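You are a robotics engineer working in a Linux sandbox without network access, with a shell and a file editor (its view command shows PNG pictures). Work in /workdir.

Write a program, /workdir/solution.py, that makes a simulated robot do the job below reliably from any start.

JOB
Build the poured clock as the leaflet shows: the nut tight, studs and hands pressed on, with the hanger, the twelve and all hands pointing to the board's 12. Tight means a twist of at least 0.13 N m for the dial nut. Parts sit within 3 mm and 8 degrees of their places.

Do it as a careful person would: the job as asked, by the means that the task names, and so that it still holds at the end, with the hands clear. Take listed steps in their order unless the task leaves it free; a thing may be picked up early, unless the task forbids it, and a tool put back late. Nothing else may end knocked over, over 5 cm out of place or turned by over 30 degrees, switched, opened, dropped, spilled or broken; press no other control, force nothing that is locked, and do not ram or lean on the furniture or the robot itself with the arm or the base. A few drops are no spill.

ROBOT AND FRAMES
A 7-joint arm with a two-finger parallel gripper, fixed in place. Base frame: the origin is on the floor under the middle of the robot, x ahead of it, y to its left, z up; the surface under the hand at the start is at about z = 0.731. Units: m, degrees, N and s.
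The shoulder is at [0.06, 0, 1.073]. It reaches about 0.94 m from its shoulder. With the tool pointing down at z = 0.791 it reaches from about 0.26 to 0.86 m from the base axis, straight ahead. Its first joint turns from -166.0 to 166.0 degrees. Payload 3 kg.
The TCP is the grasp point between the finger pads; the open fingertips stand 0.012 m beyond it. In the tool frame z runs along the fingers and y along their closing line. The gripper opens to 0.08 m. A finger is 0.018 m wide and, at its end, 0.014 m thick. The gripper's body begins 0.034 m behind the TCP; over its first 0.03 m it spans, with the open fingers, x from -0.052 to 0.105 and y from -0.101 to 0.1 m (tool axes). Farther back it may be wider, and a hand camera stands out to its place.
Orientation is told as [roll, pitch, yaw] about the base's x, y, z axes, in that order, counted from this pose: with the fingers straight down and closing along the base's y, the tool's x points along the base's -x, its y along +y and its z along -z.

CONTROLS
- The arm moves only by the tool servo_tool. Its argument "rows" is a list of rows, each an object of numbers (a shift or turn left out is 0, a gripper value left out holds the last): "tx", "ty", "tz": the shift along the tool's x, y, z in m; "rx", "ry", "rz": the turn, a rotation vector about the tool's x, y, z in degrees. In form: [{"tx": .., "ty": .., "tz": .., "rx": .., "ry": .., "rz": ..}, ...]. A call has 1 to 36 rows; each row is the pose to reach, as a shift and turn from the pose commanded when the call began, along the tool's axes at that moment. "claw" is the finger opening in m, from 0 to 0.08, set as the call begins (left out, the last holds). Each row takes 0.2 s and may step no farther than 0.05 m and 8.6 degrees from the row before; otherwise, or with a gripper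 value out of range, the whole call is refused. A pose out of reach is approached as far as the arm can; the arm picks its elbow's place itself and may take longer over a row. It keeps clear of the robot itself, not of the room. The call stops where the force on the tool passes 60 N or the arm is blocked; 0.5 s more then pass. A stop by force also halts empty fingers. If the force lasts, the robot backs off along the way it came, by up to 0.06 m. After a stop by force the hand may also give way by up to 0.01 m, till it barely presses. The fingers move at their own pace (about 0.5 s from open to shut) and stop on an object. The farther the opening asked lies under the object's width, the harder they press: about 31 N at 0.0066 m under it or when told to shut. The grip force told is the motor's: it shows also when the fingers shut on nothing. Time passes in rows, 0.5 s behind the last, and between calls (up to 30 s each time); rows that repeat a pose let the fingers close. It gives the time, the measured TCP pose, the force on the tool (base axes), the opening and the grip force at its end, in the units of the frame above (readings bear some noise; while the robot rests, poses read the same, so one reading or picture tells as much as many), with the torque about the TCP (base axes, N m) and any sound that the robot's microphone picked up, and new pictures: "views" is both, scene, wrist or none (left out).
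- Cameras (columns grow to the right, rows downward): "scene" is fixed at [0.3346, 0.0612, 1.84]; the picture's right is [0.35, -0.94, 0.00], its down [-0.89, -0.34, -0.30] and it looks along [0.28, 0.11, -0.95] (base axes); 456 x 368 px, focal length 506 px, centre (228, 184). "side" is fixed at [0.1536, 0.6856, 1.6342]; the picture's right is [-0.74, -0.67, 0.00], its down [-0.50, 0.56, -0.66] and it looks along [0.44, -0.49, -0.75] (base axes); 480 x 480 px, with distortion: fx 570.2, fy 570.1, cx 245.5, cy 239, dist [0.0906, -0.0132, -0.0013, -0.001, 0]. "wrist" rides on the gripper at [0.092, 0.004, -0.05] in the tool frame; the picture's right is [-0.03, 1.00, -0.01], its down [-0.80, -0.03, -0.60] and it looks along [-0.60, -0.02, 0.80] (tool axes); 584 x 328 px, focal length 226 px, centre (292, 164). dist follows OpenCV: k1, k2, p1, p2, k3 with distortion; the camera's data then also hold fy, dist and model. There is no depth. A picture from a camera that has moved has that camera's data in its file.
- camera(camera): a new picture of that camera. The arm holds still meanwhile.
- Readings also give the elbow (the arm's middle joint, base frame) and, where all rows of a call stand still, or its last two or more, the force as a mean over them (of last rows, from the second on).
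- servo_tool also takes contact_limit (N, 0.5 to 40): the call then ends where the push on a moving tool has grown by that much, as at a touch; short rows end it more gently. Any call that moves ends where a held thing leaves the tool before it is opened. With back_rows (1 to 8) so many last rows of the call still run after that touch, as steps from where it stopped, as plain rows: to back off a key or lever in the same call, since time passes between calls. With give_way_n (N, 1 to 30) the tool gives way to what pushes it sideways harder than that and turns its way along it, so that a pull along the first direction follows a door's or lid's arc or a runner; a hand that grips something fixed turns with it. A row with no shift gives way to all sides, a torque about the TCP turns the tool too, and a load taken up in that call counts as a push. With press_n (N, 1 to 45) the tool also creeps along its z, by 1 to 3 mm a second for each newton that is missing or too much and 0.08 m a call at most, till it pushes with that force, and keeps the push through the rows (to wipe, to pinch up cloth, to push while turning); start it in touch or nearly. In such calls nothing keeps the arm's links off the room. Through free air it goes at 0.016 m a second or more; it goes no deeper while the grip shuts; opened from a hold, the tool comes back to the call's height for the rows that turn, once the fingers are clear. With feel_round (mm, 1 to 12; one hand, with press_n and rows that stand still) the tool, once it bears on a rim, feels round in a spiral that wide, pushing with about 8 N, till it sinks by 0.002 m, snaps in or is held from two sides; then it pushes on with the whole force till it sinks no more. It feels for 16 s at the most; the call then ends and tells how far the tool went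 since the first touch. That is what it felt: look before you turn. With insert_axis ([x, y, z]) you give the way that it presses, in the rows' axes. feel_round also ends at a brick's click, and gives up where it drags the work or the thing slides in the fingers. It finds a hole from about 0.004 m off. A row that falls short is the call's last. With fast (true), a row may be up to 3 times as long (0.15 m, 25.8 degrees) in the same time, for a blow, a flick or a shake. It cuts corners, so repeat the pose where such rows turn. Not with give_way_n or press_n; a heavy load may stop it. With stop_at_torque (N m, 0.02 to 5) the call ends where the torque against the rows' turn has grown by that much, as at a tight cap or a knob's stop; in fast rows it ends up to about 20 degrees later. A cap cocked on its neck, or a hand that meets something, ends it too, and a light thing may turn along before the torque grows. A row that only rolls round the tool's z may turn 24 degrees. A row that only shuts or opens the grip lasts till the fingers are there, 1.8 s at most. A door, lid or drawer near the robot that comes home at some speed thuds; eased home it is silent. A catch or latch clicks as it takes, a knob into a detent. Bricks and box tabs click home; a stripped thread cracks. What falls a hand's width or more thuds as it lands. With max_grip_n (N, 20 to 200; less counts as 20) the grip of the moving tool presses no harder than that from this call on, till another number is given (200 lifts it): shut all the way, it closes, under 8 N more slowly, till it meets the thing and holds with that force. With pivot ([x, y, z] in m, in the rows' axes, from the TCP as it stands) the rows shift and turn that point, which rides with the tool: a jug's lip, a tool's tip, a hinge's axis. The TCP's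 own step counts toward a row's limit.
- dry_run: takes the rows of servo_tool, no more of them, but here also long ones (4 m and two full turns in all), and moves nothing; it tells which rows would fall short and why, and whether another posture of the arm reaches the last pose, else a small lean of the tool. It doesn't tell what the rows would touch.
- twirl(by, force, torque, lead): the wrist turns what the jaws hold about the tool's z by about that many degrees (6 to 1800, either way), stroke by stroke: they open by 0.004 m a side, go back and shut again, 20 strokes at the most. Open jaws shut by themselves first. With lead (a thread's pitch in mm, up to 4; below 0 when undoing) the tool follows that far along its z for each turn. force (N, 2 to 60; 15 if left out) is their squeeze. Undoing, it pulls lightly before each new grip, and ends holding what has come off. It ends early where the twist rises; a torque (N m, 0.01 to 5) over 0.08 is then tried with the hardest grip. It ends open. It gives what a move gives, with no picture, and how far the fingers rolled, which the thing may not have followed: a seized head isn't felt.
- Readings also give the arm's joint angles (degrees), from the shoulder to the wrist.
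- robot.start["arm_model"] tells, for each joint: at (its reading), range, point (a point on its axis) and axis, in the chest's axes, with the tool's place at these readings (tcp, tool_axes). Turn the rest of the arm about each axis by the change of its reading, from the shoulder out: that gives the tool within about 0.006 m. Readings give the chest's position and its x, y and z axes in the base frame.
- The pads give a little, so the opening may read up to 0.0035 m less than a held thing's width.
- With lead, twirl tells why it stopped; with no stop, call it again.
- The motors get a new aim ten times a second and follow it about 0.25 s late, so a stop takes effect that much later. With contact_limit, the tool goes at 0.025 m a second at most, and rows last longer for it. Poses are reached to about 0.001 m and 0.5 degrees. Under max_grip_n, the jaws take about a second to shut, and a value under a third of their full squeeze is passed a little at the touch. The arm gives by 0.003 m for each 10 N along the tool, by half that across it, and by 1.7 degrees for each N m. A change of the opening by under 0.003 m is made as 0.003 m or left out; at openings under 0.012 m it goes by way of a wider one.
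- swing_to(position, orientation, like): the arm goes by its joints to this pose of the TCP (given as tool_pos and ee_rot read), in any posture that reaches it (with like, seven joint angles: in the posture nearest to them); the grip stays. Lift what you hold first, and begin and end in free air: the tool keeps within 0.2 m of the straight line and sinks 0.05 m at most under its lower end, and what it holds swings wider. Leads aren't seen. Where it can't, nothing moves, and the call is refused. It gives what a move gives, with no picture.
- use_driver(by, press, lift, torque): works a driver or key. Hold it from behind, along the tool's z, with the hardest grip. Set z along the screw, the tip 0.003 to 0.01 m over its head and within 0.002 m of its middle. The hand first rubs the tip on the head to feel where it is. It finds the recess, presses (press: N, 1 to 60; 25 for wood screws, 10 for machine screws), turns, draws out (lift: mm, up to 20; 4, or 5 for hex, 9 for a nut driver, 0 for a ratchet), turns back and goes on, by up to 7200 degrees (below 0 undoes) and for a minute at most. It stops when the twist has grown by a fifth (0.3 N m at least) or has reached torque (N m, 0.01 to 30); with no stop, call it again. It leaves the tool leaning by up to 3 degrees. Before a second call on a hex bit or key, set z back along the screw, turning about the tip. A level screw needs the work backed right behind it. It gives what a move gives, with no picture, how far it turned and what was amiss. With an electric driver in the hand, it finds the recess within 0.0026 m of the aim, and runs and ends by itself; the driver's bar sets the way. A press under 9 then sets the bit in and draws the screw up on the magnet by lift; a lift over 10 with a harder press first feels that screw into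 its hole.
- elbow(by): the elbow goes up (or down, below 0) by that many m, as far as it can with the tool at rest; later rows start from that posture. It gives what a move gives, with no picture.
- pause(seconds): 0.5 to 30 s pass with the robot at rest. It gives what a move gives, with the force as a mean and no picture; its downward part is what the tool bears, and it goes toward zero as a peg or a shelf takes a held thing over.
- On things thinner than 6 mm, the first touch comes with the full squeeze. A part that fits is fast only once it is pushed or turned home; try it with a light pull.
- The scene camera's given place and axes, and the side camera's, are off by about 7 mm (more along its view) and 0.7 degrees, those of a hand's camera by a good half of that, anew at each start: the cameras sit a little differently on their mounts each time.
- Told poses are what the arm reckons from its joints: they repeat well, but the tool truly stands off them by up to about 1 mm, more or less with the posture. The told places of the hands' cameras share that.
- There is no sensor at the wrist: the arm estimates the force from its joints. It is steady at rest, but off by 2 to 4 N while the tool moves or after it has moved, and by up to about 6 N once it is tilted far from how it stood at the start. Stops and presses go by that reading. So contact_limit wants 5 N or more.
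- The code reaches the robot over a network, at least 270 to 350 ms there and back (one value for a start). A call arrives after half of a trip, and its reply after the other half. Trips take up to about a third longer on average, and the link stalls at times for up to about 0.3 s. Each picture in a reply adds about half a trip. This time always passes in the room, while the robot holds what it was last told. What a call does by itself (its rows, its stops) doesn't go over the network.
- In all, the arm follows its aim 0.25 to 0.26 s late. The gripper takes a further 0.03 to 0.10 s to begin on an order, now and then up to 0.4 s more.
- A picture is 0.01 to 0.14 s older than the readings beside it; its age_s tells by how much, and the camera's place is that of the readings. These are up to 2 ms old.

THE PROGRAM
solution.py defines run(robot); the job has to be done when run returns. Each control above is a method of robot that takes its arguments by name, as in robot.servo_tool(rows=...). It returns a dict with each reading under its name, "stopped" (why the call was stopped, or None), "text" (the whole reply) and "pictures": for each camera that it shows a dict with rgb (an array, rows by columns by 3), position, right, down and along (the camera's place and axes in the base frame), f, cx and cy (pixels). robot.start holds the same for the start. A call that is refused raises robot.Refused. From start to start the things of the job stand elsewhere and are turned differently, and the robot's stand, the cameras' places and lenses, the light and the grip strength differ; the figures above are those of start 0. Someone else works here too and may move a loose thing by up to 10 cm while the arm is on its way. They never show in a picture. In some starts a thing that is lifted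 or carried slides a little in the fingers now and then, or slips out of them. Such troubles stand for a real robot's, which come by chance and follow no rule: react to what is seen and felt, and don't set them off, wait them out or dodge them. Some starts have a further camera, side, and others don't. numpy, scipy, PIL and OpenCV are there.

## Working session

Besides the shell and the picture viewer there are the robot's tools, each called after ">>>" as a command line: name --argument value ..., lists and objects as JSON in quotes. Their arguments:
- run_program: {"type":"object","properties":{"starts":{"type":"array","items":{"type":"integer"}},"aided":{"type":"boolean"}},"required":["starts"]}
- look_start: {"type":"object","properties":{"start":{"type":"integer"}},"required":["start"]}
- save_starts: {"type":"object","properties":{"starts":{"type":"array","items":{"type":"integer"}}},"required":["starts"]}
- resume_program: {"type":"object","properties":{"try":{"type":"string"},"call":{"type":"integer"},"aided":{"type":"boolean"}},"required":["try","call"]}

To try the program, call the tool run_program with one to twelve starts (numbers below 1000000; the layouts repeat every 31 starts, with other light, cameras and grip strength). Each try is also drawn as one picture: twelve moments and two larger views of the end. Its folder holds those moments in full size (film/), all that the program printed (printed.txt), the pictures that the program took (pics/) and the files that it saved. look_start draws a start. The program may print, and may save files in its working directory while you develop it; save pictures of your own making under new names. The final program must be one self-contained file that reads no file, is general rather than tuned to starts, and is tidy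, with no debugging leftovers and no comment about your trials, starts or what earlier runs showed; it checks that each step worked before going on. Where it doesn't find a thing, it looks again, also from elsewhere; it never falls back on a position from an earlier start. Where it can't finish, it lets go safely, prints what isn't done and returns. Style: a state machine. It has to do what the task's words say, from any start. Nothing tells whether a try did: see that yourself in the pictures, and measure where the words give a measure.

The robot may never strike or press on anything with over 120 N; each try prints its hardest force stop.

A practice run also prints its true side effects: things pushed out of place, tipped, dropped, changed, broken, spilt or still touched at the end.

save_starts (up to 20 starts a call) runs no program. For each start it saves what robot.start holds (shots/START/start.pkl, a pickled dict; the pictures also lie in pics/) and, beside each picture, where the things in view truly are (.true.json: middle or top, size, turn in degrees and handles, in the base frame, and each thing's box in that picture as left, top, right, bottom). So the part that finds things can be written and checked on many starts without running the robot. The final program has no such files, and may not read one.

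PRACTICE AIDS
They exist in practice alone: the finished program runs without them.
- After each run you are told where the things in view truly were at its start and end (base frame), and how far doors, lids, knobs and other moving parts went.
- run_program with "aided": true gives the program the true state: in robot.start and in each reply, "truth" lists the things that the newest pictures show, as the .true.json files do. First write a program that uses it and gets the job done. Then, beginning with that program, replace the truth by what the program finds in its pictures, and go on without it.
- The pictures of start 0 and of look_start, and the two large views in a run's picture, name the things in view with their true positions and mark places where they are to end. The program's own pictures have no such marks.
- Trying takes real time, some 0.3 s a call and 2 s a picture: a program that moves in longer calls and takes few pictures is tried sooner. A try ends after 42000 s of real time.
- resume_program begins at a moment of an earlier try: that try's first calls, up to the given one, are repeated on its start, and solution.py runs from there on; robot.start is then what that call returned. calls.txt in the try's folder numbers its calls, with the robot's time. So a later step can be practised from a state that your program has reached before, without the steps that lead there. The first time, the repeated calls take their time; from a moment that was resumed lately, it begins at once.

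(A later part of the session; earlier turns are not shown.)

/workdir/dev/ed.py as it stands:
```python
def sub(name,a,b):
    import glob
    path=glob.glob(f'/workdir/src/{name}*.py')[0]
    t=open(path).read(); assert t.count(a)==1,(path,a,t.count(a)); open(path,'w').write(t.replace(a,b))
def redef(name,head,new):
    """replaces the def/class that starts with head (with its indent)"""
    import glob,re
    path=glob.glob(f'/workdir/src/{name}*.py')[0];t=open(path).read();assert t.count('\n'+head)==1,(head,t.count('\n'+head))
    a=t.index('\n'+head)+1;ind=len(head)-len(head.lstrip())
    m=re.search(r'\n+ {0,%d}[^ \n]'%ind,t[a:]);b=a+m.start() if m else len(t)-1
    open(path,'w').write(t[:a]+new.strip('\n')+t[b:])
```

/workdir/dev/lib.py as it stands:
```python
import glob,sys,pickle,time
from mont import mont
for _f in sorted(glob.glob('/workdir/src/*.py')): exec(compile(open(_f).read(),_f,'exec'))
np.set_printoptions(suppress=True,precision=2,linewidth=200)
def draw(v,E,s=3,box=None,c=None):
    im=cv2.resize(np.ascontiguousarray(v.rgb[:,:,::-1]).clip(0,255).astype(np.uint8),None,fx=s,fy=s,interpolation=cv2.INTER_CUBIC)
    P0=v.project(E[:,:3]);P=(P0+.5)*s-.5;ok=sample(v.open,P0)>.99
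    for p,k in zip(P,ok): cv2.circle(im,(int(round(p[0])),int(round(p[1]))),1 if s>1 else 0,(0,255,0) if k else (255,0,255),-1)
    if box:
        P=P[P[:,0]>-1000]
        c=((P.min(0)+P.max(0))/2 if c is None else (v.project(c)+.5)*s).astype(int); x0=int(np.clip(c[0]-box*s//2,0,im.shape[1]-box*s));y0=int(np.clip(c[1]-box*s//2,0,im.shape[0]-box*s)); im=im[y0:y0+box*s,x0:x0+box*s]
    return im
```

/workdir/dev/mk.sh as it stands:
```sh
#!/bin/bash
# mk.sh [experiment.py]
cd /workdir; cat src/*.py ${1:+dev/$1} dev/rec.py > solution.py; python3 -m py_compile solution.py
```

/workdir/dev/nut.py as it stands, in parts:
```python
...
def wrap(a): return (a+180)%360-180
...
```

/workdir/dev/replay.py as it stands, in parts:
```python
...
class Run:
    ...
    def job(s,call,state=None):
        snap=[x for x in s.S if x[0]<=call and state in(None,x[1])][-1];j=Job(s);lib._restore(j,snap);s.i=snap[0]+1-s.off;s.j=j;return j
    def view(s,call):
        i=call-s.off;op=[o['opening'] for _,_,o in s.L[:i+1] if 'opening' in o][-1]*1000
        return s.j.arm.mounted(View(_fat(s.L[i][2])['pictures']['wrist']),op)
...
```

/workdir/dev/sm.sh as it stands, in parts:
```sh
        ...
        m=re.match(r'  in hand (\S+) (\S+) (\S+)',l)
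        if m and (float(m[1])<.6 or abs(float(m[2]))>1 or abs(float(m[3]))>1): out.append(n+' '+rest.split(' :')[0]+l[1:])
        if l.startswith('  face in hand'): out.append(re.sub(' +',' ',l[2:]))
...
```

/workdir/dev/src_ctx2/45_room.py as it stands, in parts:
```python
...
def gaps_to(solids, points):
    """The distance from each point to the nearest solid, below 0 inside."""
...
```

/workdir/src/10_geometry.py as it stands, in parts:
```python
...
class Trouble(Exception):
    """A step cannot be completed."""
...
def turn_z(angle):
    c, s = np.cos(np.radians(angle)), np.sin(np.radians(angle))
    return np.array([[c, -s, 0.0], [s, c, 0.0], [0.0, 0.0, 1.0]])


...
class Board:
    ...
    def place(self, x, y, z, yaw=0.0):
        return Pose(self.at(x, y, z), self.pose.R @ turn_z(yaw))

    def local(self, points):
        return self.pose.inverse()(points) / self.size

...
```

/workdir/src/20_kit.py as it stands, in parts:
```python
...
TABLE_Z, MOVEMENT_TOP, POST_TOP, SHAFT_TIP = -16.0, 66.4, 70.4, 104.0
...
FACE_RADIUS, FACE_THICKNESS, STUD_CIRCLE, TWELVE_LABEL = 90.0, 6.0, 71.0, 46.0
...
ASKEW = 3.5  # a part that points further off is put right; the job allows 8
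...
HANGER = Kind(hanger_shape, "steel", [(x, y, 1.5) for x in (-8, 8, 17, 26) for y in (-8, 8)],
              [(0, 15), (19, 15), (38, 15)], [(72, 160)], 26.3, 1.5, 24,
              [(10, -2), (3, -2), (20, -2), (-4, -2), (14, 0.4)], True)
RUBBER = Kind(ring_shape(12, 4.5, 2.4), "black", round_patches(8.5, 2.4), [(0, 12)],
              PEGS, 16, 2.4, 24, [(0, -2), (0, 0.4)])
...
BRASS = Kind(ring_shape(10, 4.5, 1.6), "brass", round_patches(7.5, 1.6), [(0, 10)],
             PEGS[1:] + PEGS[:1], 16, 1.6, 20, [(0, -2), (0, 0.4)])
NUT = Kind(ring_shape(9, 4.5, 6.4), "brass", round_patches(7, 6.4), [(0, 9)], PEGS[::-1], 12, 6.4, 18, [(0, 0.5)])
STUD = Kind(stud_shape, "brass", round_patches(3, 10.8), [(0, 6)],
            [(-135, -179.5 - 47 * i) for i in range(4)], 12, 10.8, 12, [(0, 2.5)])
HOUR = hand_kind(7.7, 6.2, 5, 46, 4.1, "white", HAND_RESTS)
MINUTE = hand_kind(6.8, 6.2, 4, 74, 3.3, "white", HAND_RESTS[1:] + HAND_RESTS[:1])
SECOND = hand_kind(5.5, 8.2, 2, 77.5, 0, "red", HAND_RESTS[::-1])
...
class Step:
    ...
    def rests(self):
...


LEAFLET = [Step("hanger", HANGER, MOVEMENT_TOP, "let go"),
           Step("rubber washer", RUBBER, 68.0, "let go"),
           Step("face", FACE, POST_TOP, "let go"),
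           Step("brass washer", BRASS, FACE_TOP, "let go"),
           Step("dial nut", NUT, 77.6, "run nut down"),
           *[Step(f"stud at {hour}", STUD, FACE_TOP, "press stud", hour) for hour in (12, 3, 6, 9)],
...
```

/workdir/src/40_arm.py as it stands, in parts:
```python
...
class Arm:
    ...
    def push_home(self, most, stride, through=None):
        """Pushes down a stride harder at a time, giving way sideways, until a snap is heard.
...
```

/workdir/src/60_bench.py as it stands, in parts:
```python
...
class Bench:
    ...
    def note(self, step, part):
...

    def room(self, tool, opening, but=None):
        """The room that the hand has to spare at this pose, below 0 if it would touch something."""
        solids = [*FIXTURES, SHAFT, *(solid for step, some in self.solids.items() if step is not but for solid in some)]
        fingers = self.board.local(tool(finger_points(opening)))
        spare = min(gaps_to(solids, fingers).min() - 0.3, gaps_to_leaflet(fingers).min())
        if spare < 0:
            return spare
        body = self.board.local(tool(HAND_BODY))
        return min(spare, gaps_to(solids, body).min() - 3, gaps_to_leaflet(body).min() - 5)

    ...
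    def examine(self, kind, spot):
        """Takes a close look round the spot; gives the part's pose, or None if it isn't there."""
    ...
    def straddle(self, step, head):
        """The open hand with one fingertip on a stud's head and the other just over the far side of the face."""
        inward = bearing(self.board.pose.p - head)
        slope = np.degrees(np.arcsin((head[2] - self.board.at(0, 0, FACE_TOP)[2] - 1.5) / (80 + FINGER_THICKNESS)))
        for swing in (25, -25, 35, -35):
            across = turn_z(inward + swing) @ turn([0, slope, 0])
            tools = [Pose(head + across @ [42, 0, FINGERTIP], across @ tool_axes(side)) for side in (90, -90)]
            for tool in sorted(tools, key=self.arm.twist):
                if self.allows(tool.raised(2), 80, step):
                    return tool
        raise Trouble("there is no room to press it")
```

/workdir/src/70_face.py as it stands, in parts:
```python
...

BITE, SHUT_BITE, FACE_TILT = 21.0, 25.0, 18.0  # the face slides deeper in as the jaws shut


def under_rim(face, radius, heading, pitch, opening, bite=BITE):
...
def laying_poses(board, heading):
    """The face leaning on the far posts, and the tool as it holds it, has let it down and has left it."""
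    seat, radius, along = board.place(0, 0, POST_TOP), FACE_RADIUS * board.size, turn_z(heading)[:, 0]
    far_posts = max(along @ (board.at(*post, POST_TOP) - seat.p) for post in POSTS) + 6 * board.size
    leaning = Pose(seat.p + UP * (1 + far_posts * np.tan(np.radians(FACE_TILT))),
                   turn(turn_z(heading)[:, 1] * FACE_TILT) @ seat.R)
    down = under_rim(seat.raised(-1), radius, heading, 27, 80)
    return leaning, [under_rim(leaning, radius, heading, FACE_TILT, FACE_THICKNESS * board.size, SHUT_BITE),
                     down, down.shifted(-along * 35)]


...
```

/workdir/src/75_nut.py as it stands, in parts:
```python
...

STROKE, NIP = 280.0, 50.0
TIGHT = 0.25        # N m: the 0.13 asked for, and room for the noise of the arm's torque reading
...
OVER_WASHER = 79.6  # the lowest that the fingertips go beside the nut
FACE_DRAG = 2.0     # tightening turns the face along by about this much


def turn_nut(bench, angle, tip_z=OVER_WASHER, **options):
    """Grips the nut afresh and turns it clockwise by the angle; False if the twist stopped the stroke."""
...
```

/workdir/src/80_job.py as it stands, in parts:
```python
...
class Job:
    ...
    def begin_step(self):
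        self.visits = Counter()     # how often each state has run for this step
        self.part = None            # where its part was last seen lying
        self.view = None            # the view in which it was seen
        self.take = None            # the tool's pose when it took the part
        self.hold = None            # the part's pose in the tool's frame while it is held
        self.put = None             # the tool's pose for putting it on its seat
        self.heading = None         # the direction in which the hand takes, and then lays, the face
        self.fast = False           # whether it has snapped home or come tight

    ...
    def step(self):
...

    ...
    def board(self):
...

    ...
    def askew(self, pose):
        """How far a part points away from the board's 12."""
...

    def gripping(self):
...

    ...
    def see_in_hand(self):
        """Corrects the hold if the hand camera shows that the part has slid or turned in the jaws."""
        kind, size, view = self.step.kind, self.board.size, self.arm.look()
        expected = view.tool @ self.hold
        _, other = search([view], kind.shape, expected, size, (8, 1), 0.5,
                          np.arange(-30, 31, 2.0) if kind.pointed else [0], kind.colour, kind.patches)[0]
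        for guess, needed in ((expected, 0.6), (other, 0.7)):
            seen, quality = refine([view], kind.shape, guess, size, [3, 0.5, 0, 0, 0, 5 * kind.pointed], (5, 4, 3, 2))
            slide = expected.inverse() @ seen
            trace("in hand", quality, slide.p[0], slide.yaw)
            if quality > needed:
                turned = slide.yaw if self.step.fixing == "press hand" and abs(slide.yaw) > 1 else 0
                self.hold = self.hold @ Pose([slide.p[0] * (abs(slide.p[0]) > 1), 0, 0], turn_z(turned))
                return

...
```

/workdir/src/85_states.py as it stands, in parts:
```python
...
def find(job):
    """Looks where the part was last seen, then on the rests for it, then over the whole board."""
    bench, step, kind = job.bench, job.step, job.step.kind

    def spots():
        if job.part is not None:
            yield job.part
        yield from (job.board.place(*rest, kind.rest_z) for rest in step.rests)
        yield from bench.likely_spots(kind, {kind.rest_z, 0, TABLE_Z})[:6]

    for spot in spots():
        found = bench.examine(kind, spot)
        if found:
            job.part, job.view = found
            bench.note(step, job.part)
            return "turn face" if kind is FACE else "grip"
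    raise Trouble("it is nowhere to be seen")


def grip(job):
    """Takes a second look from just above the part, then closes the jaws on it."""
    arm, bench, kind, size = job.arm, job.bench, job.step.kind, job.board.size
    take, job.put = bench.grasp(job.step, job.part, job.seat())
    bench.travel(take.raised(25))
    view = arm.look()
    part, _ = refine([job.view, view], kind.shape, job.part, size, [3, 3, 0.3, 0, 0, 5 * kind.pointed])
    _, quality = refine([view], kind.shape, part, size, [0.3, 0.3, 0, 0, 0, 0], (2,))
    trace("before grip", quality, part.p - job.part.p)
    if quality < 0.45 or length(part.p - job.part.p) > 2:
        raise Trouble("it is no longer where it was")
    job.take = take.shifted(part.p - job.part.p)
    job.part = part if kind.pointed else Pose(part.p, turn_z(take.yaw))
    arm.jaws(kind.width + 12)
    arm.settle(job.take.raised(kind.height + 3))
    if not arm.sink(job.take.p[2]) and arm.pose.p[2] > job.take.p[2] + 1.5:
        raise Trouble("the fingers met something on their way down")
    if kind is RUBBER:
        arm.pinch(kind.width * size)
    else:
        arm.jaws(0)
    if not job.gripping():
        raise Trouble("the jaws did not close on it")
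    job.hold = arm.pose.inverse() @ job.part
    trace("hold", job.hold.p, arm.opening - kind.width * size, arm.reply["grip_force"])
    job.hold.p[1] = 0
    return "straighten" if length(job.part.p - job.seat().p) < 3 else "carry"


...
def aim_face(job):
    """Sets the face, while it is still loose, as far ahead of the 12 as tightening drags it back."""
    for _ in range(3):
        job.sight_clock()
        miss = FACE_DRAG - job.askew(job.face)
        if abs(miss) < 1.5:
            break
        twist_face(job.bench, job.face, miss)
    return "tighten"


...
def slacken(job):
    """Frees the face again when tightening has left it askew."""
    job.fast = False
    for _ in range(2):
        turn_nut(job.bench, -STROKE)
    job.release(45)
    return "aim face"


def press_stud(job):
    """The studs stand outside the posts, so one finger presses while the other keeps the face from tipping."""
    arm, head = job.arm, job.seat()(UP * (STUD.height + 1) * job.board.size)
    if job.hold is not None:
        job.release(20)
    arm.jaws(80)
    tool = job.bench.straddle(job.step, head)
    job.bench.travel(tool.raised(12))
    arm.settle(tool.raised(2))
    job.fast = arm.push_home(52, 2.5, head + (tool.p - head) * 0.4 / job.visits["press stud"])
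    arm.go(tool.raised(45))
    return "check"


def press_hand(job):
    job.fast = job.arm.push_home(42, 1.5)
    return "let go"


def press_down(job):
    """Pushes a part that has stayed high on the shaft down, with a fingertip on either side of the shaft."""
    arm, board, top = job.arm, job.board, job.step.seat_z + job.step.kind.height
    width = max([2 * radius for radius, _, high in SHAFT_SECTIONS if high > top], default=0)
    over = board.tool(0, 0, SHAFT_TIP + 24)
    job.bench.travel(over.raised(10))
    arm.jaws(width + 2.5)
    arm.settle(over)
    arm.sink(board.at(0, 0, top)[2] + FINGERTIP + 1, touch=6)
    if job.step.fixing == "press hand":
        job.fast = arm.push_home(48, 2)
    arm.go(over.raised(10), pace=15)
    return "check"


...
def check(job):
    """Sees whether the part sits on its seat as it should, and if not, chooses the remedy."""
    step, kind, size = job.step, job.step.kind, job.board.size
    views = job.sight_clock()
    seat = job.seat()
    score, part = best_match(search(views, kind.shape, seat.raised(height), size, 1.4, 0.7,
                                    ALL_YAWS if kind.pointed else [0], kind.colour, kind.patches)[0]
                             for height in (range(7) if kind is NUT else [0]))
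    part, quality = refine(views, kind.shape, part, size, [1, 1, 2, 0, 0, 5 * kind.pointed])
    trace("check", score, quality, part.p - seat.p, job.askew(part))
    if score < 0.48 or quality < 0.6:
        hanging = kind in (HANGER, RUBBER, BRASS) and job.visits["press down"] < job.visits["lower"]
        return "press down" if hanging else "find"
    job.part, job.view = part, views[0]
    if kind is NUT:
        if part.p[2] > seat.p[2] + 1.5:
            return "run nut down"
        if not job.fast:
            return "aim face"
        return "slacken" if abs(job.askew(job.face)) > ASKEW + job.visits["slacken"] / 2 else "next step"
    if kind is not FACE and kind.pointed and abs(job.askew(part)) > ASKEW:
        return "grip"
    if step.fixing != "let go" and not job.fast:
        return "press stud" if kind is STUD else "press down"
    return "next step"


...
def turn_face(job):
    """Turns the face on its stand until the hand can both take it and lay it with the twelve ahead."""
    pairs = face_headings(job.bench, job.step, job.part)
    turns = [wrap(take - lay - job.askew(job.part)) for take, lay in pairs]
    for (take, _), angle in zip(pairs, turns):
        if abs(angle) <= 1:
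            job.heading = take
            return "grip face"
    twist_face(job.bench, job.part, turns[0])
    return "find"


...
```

```bash
cd /workdir/dev; cat > /tmp/e.py <<'E'
from ed import *
sub('60','''    def room(self''','''    def note_found(self, step, part):
        """A part that lies where another was thought to be has changed places with it."""
        for other in LEAFLET[LEAFLET.index(step) + 1:]:
            if gaps_to(self.solids[other], self.board.local([part.p]))[0] < 10:
                self.note(other, self.board.place(*step.rests[0], other.kind.rest_z))
        self.note(step, part)

    def room(self''')
sub('85','            bench.note(step, job.part)','            bench.note_found(step, job.part)')
sub('60','FACE_TOP)[2] - 1.5)','FACE_TOP)[2] - 2.5)')
sub('85','* 0.4 / job.visits','* 0.25 / job.visits')
sub('85','push_home(42, 1.5)','push_home(48, 1.5)')
sub('85','push_home(48, 2)','push_home(53, 2)')
sub('85','''    if not job.gripping():
        raise Trouble("the jaws did not close on its rim")
    job.heading -= job.askew(job.part)''','''    if not 0.4 < arm.opening / FACE_THICKNESS < 2.5:
        raise Trouble("the jaws did not close on its rim")
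    job.heading += FACE_DRAG - job.askew(job.part)''')
sub('85','wrap(take - lay - job.askew(job.part))','wrap(take - lay + FACE_DRAG - job.askew(job.part))')
sub('75','FACE_DRAG = 2.0     # tightening turns the face along by about this much\n','')
sub('75','280.0, 50.0','280.0, 90.0')
sub('70','''as the jaws shut
''','''as the jaws shut
FACE_DRAG = 3.0  # the nut drags the face clockwise, so it is set this much ahead
''')
sub('70','''    seat, radius, along = board.place(0, 0, POST_TOP), FACE_RADIUS * board.size, turn_z(heading)[:, 0]
''','''    seat = board.place(0, 0, POST_TOP, FACE_DRAG)
    radius, along = FACE_RADIUS * board.size, turn_z(heading)[:, 0]
''')
sub('85','''        miss = FACE_DRAG - job.askew(job.face)
''','''        miss = job.lead - job.askew(job.face)
''')
sub('80','''        self.fast = False ''','''        self.lead = FACE_DRAG       # how far ahead the face is set before the nut is tightened
        self.fast = False ''')
sub('85','''    job.fast = False
    for _ in range(2):
        turn_nut(job.bench, -STROKE)
''','''    job.fast, job.lead = False, np.clip(job.lead - job.askew(job.face) / 2, 0, 7)
    for _ in range(2):
        turn_nut(job.bench, -200)
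''')
sub('85','''        return "slacken" if abs(job.askew(job.face)) > ASKEW + job.visits["slacken"] / 2 else "next step"
''','''        allowed = min(ASKEW + 1 + job.visits["slacken"] / 2, 6.5)
        return "slacken" if abs(job.askew(job.face)) > allowed else "next step"
''')
sub('80','((expected, 0.6), (other, 0.7))','((expected, 0.7), (other, 0.78))')
sub('80','(abs(slide.p[0]) > 1)','(abs(slide.p[0]) > 1.8)')
E
PYTHONPATH=. python3 /tmp/e.py; sed -i 's/abs(float(m\[2\]))>1 /abs(float(m[2]))>1.8 /' sm.sh; ./mk.sh; cat > t12.py <<'E'
from replay import *
import lib,collections
res=collections.defaultdict(list);names={HANGER:'hanger',RUBBER:'rubber',BRASS:'brass',NUT:'nut',STUD:'stud',HOUR:'hour',MINUTE:'minute',SECOND:'second'}
for r in sys.argv[1:]:
    R=Run(r)
    for s in R.S:
        if s[1]!='grip': continue
        j=R.job(s[0],'grip');k=j.step.kind;v=R.view(s[0]);j.bench.look_at=lambda *a:v
        if k is STUD and j.step.hour!=12: continue
        for o in ([HOUR,MINUTE,SECOND] if k in(HOUR,MINUTE,SECOND) else [RUBBER,BRASS,NUT,STUD,HANGER]):
            lib.trace=lambda *a:res[names[o],names[k]].append(a[1:3])
            x,y,_=j.board.local(j.part.p);j.bench.examine(o,j.board.place(x,y,o.rest_z))
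for k,v in sorted(res.items()):
    v=np.array(v);print('seek %-6s on %-6s'%k,'score %.2f-%.2f q %.2f-%.2f'%(v[:,0].min(),v[:,0].max(),v[:,1].min(),v[:,1].max()),'accepted',((v[:,0]>.72)&(v[:,1]>.55)).sum(),len(v))
E
OMP_NUM_THREADS=1 python3 t12.py 028_start{0,1,4,6,10,12,26} 027_start{2,7}
```

```text
seek brass  on brass  score 1.11-1.15 q 0.83-1.00 accepted 9 9
seek brass  on hanger score 0.04-0.36 q 0.24-0.56 accepted 0 9
seek brass  on nut    score 1.10-1.17 q 0.35-0.50 accepted 0 9
seek brass  on rubber score 0.30-0.58 q 0.20-0.39 accepted 0 9
seek brass  on stud   score 0.46-0.81 q 0.31-0.54 accepted 0 10
seek hanger on brass  score 0.48-0.55 q 0.15-0.26 accepted 0 9
seek hanger on hanger score 0.82-1.06 q 0.80-0.95 accepted 9 9
seek hanger on nut    score 0.52-0.58 q 0.12-0.25 accepted 0 9
seek hanger on rubber score 0.58-0.63 q 0.17-0.23 accepted 0 9
seek hanger on stud   score 0.40-0.55 q 0.12-0.35 accepted 0 10
seek hour   on hour   score 1.02-1.09 q 0.85-0.98 accepted 9 9
seek hour   on minute score 0.74-0.90 q 0.36-0.60 accepted 4 9
seek hour   on second score 0.21-0.39 q 0.21-0.38 accepted 0 9
seek minute on hour   score 0.61-0.69 q 0.36-0.48 accepted 0 9
seek minute on minute score 0.84-1.09 q 0.90-0.97 accepted 9 9
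seek minute on second score 0.27-0.42 q 0.21-0.45 accepted 0 9
seek nut    on brass  score 1.07-1.13 q 0.50-0.73 accepted 8 9
seek nut    on hanger score 0.06-0.37 q 0.17-0.49 accepted 0 9
seek nut    on nut    score 1.10-1.15 q 0.77-0.87 accepted 9 9
seek nut    on rubber score 0.26-0.37 q 0.24-0.36 accepted 0 9
seek nut    on stud   score 0.47-0.67 q 0.24-0.46 accepted 0 10
seek rubber on brass  score 0.52-0.61 q 0.24-0.46 accepted 0 9
seek rubber on hanger score 0.11-0.57 q 0.26-0.50 accepted 0 9
seek rubber on nut    score 0.50-0.65 q 0.24-0.48 accepted 0 9
seek rubber on rubber score 1.15-1.18 q 0.91-1.00 accepted 9 9
seek rubber on stud   score 0.20-0.25 q 0.31-0.48 accepted 0 10
seek second on hour   score 0.07-0.13 q 0.20-0.39 accepted 0 9
seek second on minute score 0.16-0.45 q 0.41-0.48 accepted 0 9
seek second on second score 1.04-1.08 q 0.95-1.00 accepted 9 9
seek stud   on brass  score 0.71-1.01 q 0.24-0.50 accepted 0 9
seek stud   on hanger score 0.17-0.65 q 0.26-0.53 accepted 0 9
seek stud   on nut    score 0.90-0.99 q 0.26-0.38 accepted 0 9
seek stud   on rubber score 0.43-0.53 q 0.35-0.59 accepted 0 9
seek stud   on stud   score 0.98-1.11 q 0.85-1.00 accepted 10 10
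```

```bash
cd /workdir && ls src dev && wc -l src/* && grep -n "0.55\|\.55" src/*.py | head -20
```

```text
dev:
base0.py
cal4.pkl
e1.py
e2.py
e3.py
e3a.py
e4.py
e5.py
ed.py
fit1.py
fit2.py
fit3.py
fit4.py
fit5.py
geo.py
lg.sh
lib.py
linkage.py
mk.sh
mkstate.py
mont.py
nut.py
ortho.py
rec.py
replay.py
replay_old.py
res.py
show.py
sm.sh
src_ctx2
state.py
t1.py
t10.py
t11.py
t12.py
t2.py
t3.py
t4.py
t5.py
t6.py
t7.py
t8.py
t9.py
t_board.py
tab.py
tr.sh
truth.py
tt.sh
x1.py
x2.py

src:
10_geometry.py
20_kit.py
30_vision.py
40_arm.py
45_room.py
50_calibrate.py
60_bench.py
70_face.py
75_nut.py
80_job.py
85_states.py
  149 src/10_geometry.py
  167 src/20_kit.py
  190 src/30_vision.py
  159 src/40_arm.py
   53 src/45_room.py
   80 src/50_calibrate.py
  119 src/60_bench.py
   86 src/70_face.py
   29 src/75_nut.py
  116 src/80_job.py
  351 src/85_states.py
 1499 total
src/50_calibrate.py:62:    if quality < 0.55:
src/60_bench.py:74:        return (part, view) if score > 0.72 and quality > 0.55 else None
src/80_job.py:81:        if quality < 0.55:
src/80_job.py:113:            if quality > 0.55:
```

```bash
cd /workdir && cat src/85_states.py
```

```text
# ---------------------------------------------------------------- states: finding and fetching

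def survey(job):
    """Finds the board. Each further attempt moves the arm elsewhere and asks every camera."""
    arm, pictures = job.arm, job.robot.start["pictures"]
    attempt = job.visits["survey"] - 1
    if attempt:
        aside = (55, -55, 0)[attempt % 3]
        arm.go(Pose(arm.shoulder + turn_z(aside) @ [400, 0, 40], tool_axes(aside)))
        pictures = {name: job.robot.camera(camera=name)["pictures"][name] for name in pictures}
    score, board = best_match(spot_board(View(pictures[name]), arm.shoulder[2] - SHOULDER_OVER_TABLE)
                              for name in (pictures if attempt else ["scene"]))
    trace("board", score)
    if score < 0.35:
        raise Trouble("the work board is not in sight")
    job.bench = Bench(arm, calibrate_on_board(arm, board))
    job.cameras = fixed_cameras(pictures, job.board)
    trace(job)
    return "find"


def find(job):
    """Looks where the part was last seen, then on the rests for it, then over the whole board."""
    bench, step, kind = job.bench, job.step, job.step.kind

    def spots():
        if job.part is not None:
            yield job.part
        yield from (job.board.place(*rest, kind.rest_z) for rest in step.rests)
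        yield from bench.likely_spots(kind, {kind.rest_z, 0, TABLE_Z})[:6]

    for spot in spots():
        found = bench.examine(kind, spot)
        if found:
            job.part, job.view = found
            bench.note_found(step, job.part)
            return "turn face" if kind is FACE else "grip"
    raise Trouble("it is nowhere to be seen")


def grip(job):
    """Takes a second look from just above the part, then closes the jaws on it."""
    arm, bench, kind, size = job.arm, job.bench, job.step.kind, job.board.size
    take, job.put = bench.grasp(job.step, job.part, job.seat())
    bench.travel(take.raised(25))
    view = arm.look()
    part, _ = refine([job.view, view], kind.shape, job.part, size, [3, 3, 0.3, 0, 0, 5 * kind.pointed])
    _, quality = refine([view], kind.shape, part, size, [0.3, 0.3, 0, 0, 0, 0], (2,))
    trace("before grip", quality, part.p - job.part.p)
    if quality < 0.45 or length(part.p - job.part.p) > 2:
        raise Trouble("it is no longer where it was")
    job.take = take.shifted(part.p - job.part.p)
    job.part = part if kind.pointed else Pose(part.p, turn_z(take.yaw))
    arm.jaws(kind.width + 12)
    arm.settle(job.take.raised(kind.height + 3))
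    if not arm.sink(job.take.p[2]) and arm.pose.p[2] > job.take.p[2] + 1.5:
        raise Trouble("the fingers met something on their way down")
    if kind is RUBBER:
        arm.pinch(kind.width * size)
    else:
        arm.jaws(0)
    if not job.gripping():
        raise Trouble("the jaws did not close on it")
    job.hold = arm.pose.inverse() @ job.part
    trace("hold", job.hold.p, arm.opening - kind.width * size, arm.reply["grip_force"])
    job.hold.p[1] = 0
    return "straighten" if length(job.part.p - job.seat().p) < 3 else "carry"


def carry(job):
    """Brings the part over its seat, and makes sure that it is still in the jaws as it was."""
    arm, kind, seat = job.arm, job.step.kind, job.seat()
    above = 12 if kind is STUD else job.board.at(0, 0, SHAFT_TIP + 6)[2] - seat.p[2]

    def onto_seat():
        axes = turn_z(-job.askew(job.put @ job.hold) * kind.pointed) @ job.put.R
        return Pose(seat.p - axes @ job.hold.p, axes)

    arm.go(arm.aim.raised(25), pace=10)
    job.bench.travel(onto_seat().raised(above + 10))
    if not job.gripping():
        raise Trouble("it has slipped out of the jaws")
    if kind is not RUBBER:
        job.see_in_hand()
    job.put = onto_seat()
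    arm.settle(job.put.raised(above))
    arm.sounds = ""
    return "lower"


# ---------------------------------------------------------------- states: fitting

def lower(job):
    """Lowers the part over the shaft or into its hole, and feels round where it catches on an edge."""
    arm, step = job.arm, job.step
    home = job.put.p[2] + (THREAD_TOP - step.seat_z) * job.board.size * (step.kind is NUT)
    if step.fixing == "let go":
        home += job.seat().p[2] + 0.7 - job.put(finger_points(arm.opening))[:, 2].min()
    for _ in range(4):
        arm.sink(home - 0.5 * (step.fixing != "let go"), touch=6)
        trace("lowered", arm.pose.p - job.put.p, arm.pose.p[2] - home, arm.force, arm.sounds)
        if arm.pose.p[2] < home + 2.5 or "snap" in arm.sounds:
            return step.fixing
        arm.follow([arm.aim] * 2, press_n=7, feel_round=3, insert_axis=list(map(float, -UP @ arm.aim.R)))
        trace("felt", arm.pose.p - job.put.p, arm.stopped)
    raise Trouble("it does not go down on its seat")


def run_nut_down(job):
    """Spins the nut down the thread until it is just short of the washer."""
    height = job.board.local(job.part.p)[2] if job.hold is None else THREAD_TOP
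    job.hold, lead = None, THREAD_PITCH / job.board.size / 360
    while height > NUT_SHORT + 0.05:
        angle = min(STROKE, (height - NUT_SHORT) / lead)
        if not turn_nut(job.bench, angle, height):
            raise Trouble(f"a stroke was {job.arm.stopped}")
        height -= angle * lead
    job.release(45)
    return "aim face"


def aim_face(job):
    """Sets the face, while it is still loose, as far ahead of the 12 as tightening drags it back."""
    for _ in range(3):
        job.sight_clock()
        miss = job.lead - job.askew(job.face)
        if abs(miss) < 1.5:
            break
        twist_face(job.bench, job.face, miss)
    return "tighten"


def tighten(job):
    """Turns the nut until the twist has stopped three strokes in a row, and gives it a last nip."""
    stops = 0
    for stroke in range(12):
        stops = 0 if turn_nut(job.bench, STROKE, stop_at_torque=TIGHT if stroke < 7 else 0.8 * TIGHT) else stops + 1
        trace("stroke", stops, round(bearing(job.board.pose.p - job.arm.shoulder) + 185 - job.arm.posture(job.arm.pose)[1]))
        if stops == 3:
            turn_nut(job.bench, NIP)
            job.fast = True
            return "let go"
    raise Trouble("it does not come tight")


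def slacken(job):
    """Frees the face again when tightening has left it askew."""
    job.fast, job.lead = False, np.clip(job.lead - job.askew(job.face) / 2, 0, 7)
    for _ in range(2):
        turn_nut(job.bench, -200)
    job.release(45)
    return "aim face"


def press_stud(job):
    """The studs stand outside the posts, so one finger presses while the other keeps the face from tipping."""
    arm, head = job.arm, job.seat()(UP * (STUD.height + 1) * job.board.size)
    if job.hold is not None:
        job.release(20)
    arm.jaws(80)
    tool = job.bench.straddle(job.step, head)
    job.bench.travel(tool.raised(12))
    arm.settle(tool.raised(2))
    job.fast = arm.push_home(52, 2.5, head + (tool.p - head) * 0.25 / job.visits["press stud"])
    arm.go(tool.raised(45))
    return "check"


def press_hand(job):
    job.fast = job.arm.push_home(48, 1.5)
    return "let go"


def press_down(job):
    """Pushes a part that has stayed high on the shaft down, with a fingertip on either side of the shaft."""
    arm, board, top = job.arm, job.board, job.step.seat_z + job.step.kind.height
    width = max([2 * radius for radius, _, high in SHAFT_SECTIONS if high > top], default=0)
    over = board.tool(0, 0, SHAFT_TIP + 24)
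    job.bench.travel(over.raised(10))
    arm.jaws(width + 2.5)
    arm.settle(over)
    arm.sink(board.at(0, 0, top)[2] + FINGERTIP + 1, touch=6)
    if job.step.fixing == "press hand":
        job.fast = arm.push_home(53, 2)
    arm.go(over.raised(10), pace=15)
    return "check"


def straighten(job):
    """Turns a part that sits askew on the shaft towards the 12."""
    arm, shaft = job.arm, Pose(job.board.pose.p)
    job.hold = None
    arm.go(shaft @ Pose(R=turn_z(-job.askew(job.part))) @ shaft.inverse() @ arm.aim)
    return "let go"


def let_go(job):
    job.release(45)
    return "check"


def check(job):
    """Sees whether the part sits on its seat as it should, and if not, chooses the remedy."""
    step, kind, size = job.step, job.step.kind, job.board.size
    views = job.sight_clock()
    seat = job.seat()
    score, part = best_match(search(views, kind.shape, seat.raised(height), size, 1.4, 0.7,
                                    ALL_YAWS if kind.pointed else [0], kind.colour, kind.patches)[0]
                             for height in (range(7) if kind is NUT else [0]))
    part, quality = refine(views, kind.shape, part, size, [1, 1, 2, 0, 0, 5 * kind.pointed])
    trace("check", score, quality, part.p - seat.p, job.askew(part))
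    if score < 0.48 or quality < 0.6:
        hanging = kind in (HANGER, RUBBER, BRASS) and job.visits["press down"] < job.visits["lower"]
        return "press down" if hanging else "find"
    job.part, job.view = part, views[0]
    if kind is NUT:
        if part.p[2] > seat.p[2] + 1.5:
            return "run nut down"
        if not job.fast:
            return "aim face"
        allowed = min(ASKEW + 1 + job.visits["slacken"] / 2, 6.5)
        return "slacken" if abs(job.askew(job.face)) > allowed else "next step"
    if kind is not FACE and kind.pointed and abs(job.askew(part)) > ASKEW:
        return "grip"
    if step.fixing != "let go" and not job.fast:
        return "press stud" if kind is STUD else "press down"
    return "next step"


def next_step(job):
    job.bench.note(job.step, job.seat())
    print(f"{job.to_do.pop(0).name}: done")
    job.begin_step()
    return "find" if job.to_do else "finish"


# ---------------------------------------------------------------- states: the face

def turn_face(job):
    """Turns the face on its stand until the hand can both take it and lay it with the twelve ahead."""
    pairs = face_headings(job.bench, job.step, job.part)
    turns = [wrap(take - lay + FACE_DRAG - job.askew(job.part)) for take, lay in pairs]
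    for (take, _), angle in zip(pairs, turns):
        if abs(angle) <= 1:
            job.heading = take
            return "grip face"
    twist_face(job.bench, job.part, turns[0])
    return "find"


def grip_face(job):
    arm = job.arm
    over, before, job.take = taking_poses(job.board, job.part, job.heading)
    arm.go(arm.within_reach(arm.aim.raised(40)), over.raised(75), over, pace=30, claw=0.08)
    arm.go(before, job.take, pace=5, contact_limit=10)
    arm.jaws(0)
    if not 0.4 < arm.opening / FACE_THICKNESS < 2.5:
        raise Trouble("the jaws did not close on its rim")
    job.heading += FACE_DRAG - job.askew(job.part)
    leaning, (holding, _, _) = laying_poses(job.board, job.heading)
    job.hold = holding.inverse() @ leaning
    return "carry face"


def carry_face(job):
    """Brings the face over the shaft and sees how it sits in the jaws, swinging it into sight if need be."""
    arm, shaft = job.arm, Pose(job.board.pose.p)
    leaning, (holding, _, _) = laying_poses(job.board, job.heading)
    arm.go(job.take.raised(20), pace=5)
    arm.go(job.take.raised(90), pace=15)
    arm.go(holding.raised(70), holding.raised(28), pace=20)
    for swing in (35, 70):
        if not job.gripping() or job.see_face_in_hand():
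            break
        shown = shaft @ Pose(UP * 70, turn_z(swing)) @ shaft.inverse() @ holding
        arm.go(arm.aim.raised(shown.p[2] - arm.aim.p[2]), shown, pace=20)
    else:
        job.see_face_in_hand()
    if not job.gripping():
        raise Trouble("it has slipped out of the jaws")
    better = job.heading + leaning.yaw - (holding @ job.hold).yaw
    if all(job.bench.room(pose, 80, job.step) >= 0 for pose in laying_poses(job.board, better)[1]):
        job.heading = better
    return "lay face"


def lay_face(job):
    """Threads the face over the shaft, leans it on the far posts and lets its near side down."""
    arm = job.arm
    leaning, (holding, down, away) = laying_poses(job.board, job.heading)
    holding = holding.shifted(leaning.p - holding(job.hold.p))
    arm.go(holding.raised(arm.aim.p[2] - holding.p[2]), holding.raised(28), pace=20)
    arm.settle(holding.raised(19))
    arm.sink(holding.p[2])
    trace("face down", arm.pose.p - holding.p, arm.force)
    if arm.pose.p[2] > holding.p[2] + 9:
        raise Trouble("its hole does not go over the shaft")
    job.face, job.hold = job.seat(), None
    arm.open_wide()
    arm.go(down, pace=3)
    arm.go(away, pace=8)
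    arm.go(away.raised(80))
    return "check"


# ---------------------------------------------------------------- states: setbacks and the end

def recover(job):
    """Frees the hand and takes the step up again from wherever its part turns out to be."""
    if job.bench is None:
        return "survey"
    job.empty_hand()
    return "check" if job.visits["lower"] or job.visits["lay face"] else "find"


def finish(job):
    """Lets go, lifts the hand clear and tells what is left to do."""
    arm = job.arm
    with suppress(Trouble, job.robot.Refused):
        if job.to_do and job.bench is not None:
            job.empty_hand()
    with suppress(job.robot.Refused):
        arm.move(arm.within_reach(arm.aim.raised(100)), claw=0.06)
    print("Not done: " + ", ".join(step.name for step in job.to_do) if job.to_do else "The clock is built.")
    return None


STATES = {state.__name__.replace("_", " "): state for state in (
    survey, find, grip, carry, lower, let_go, check, next_step,
    turn_face, grip_face, carry_face, lay_face,
    run_nut_down, aim_face, tighten, slacken,
    press_stud, press_hand, press_down, straighten, recover, finish)}
PATIENCE = 7  # how often a state may run for one step


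def run(robot):
    job, state = Job(robot), "survey"
    job, state = trace.resume(job, state)
    while state:
        job.visits[state] += 1
        if job.visits[state] > PATIENCE:
            state = "finish"
        trace(job, state)
        try:
            state = STATES[state](job)
        except (Trouble, robot.Refused) as trouble:
            print(f"{job.step.name}, {state}: {trouble}")
            trace("TROUBLE", state, trouble)
            state = "recover"
```

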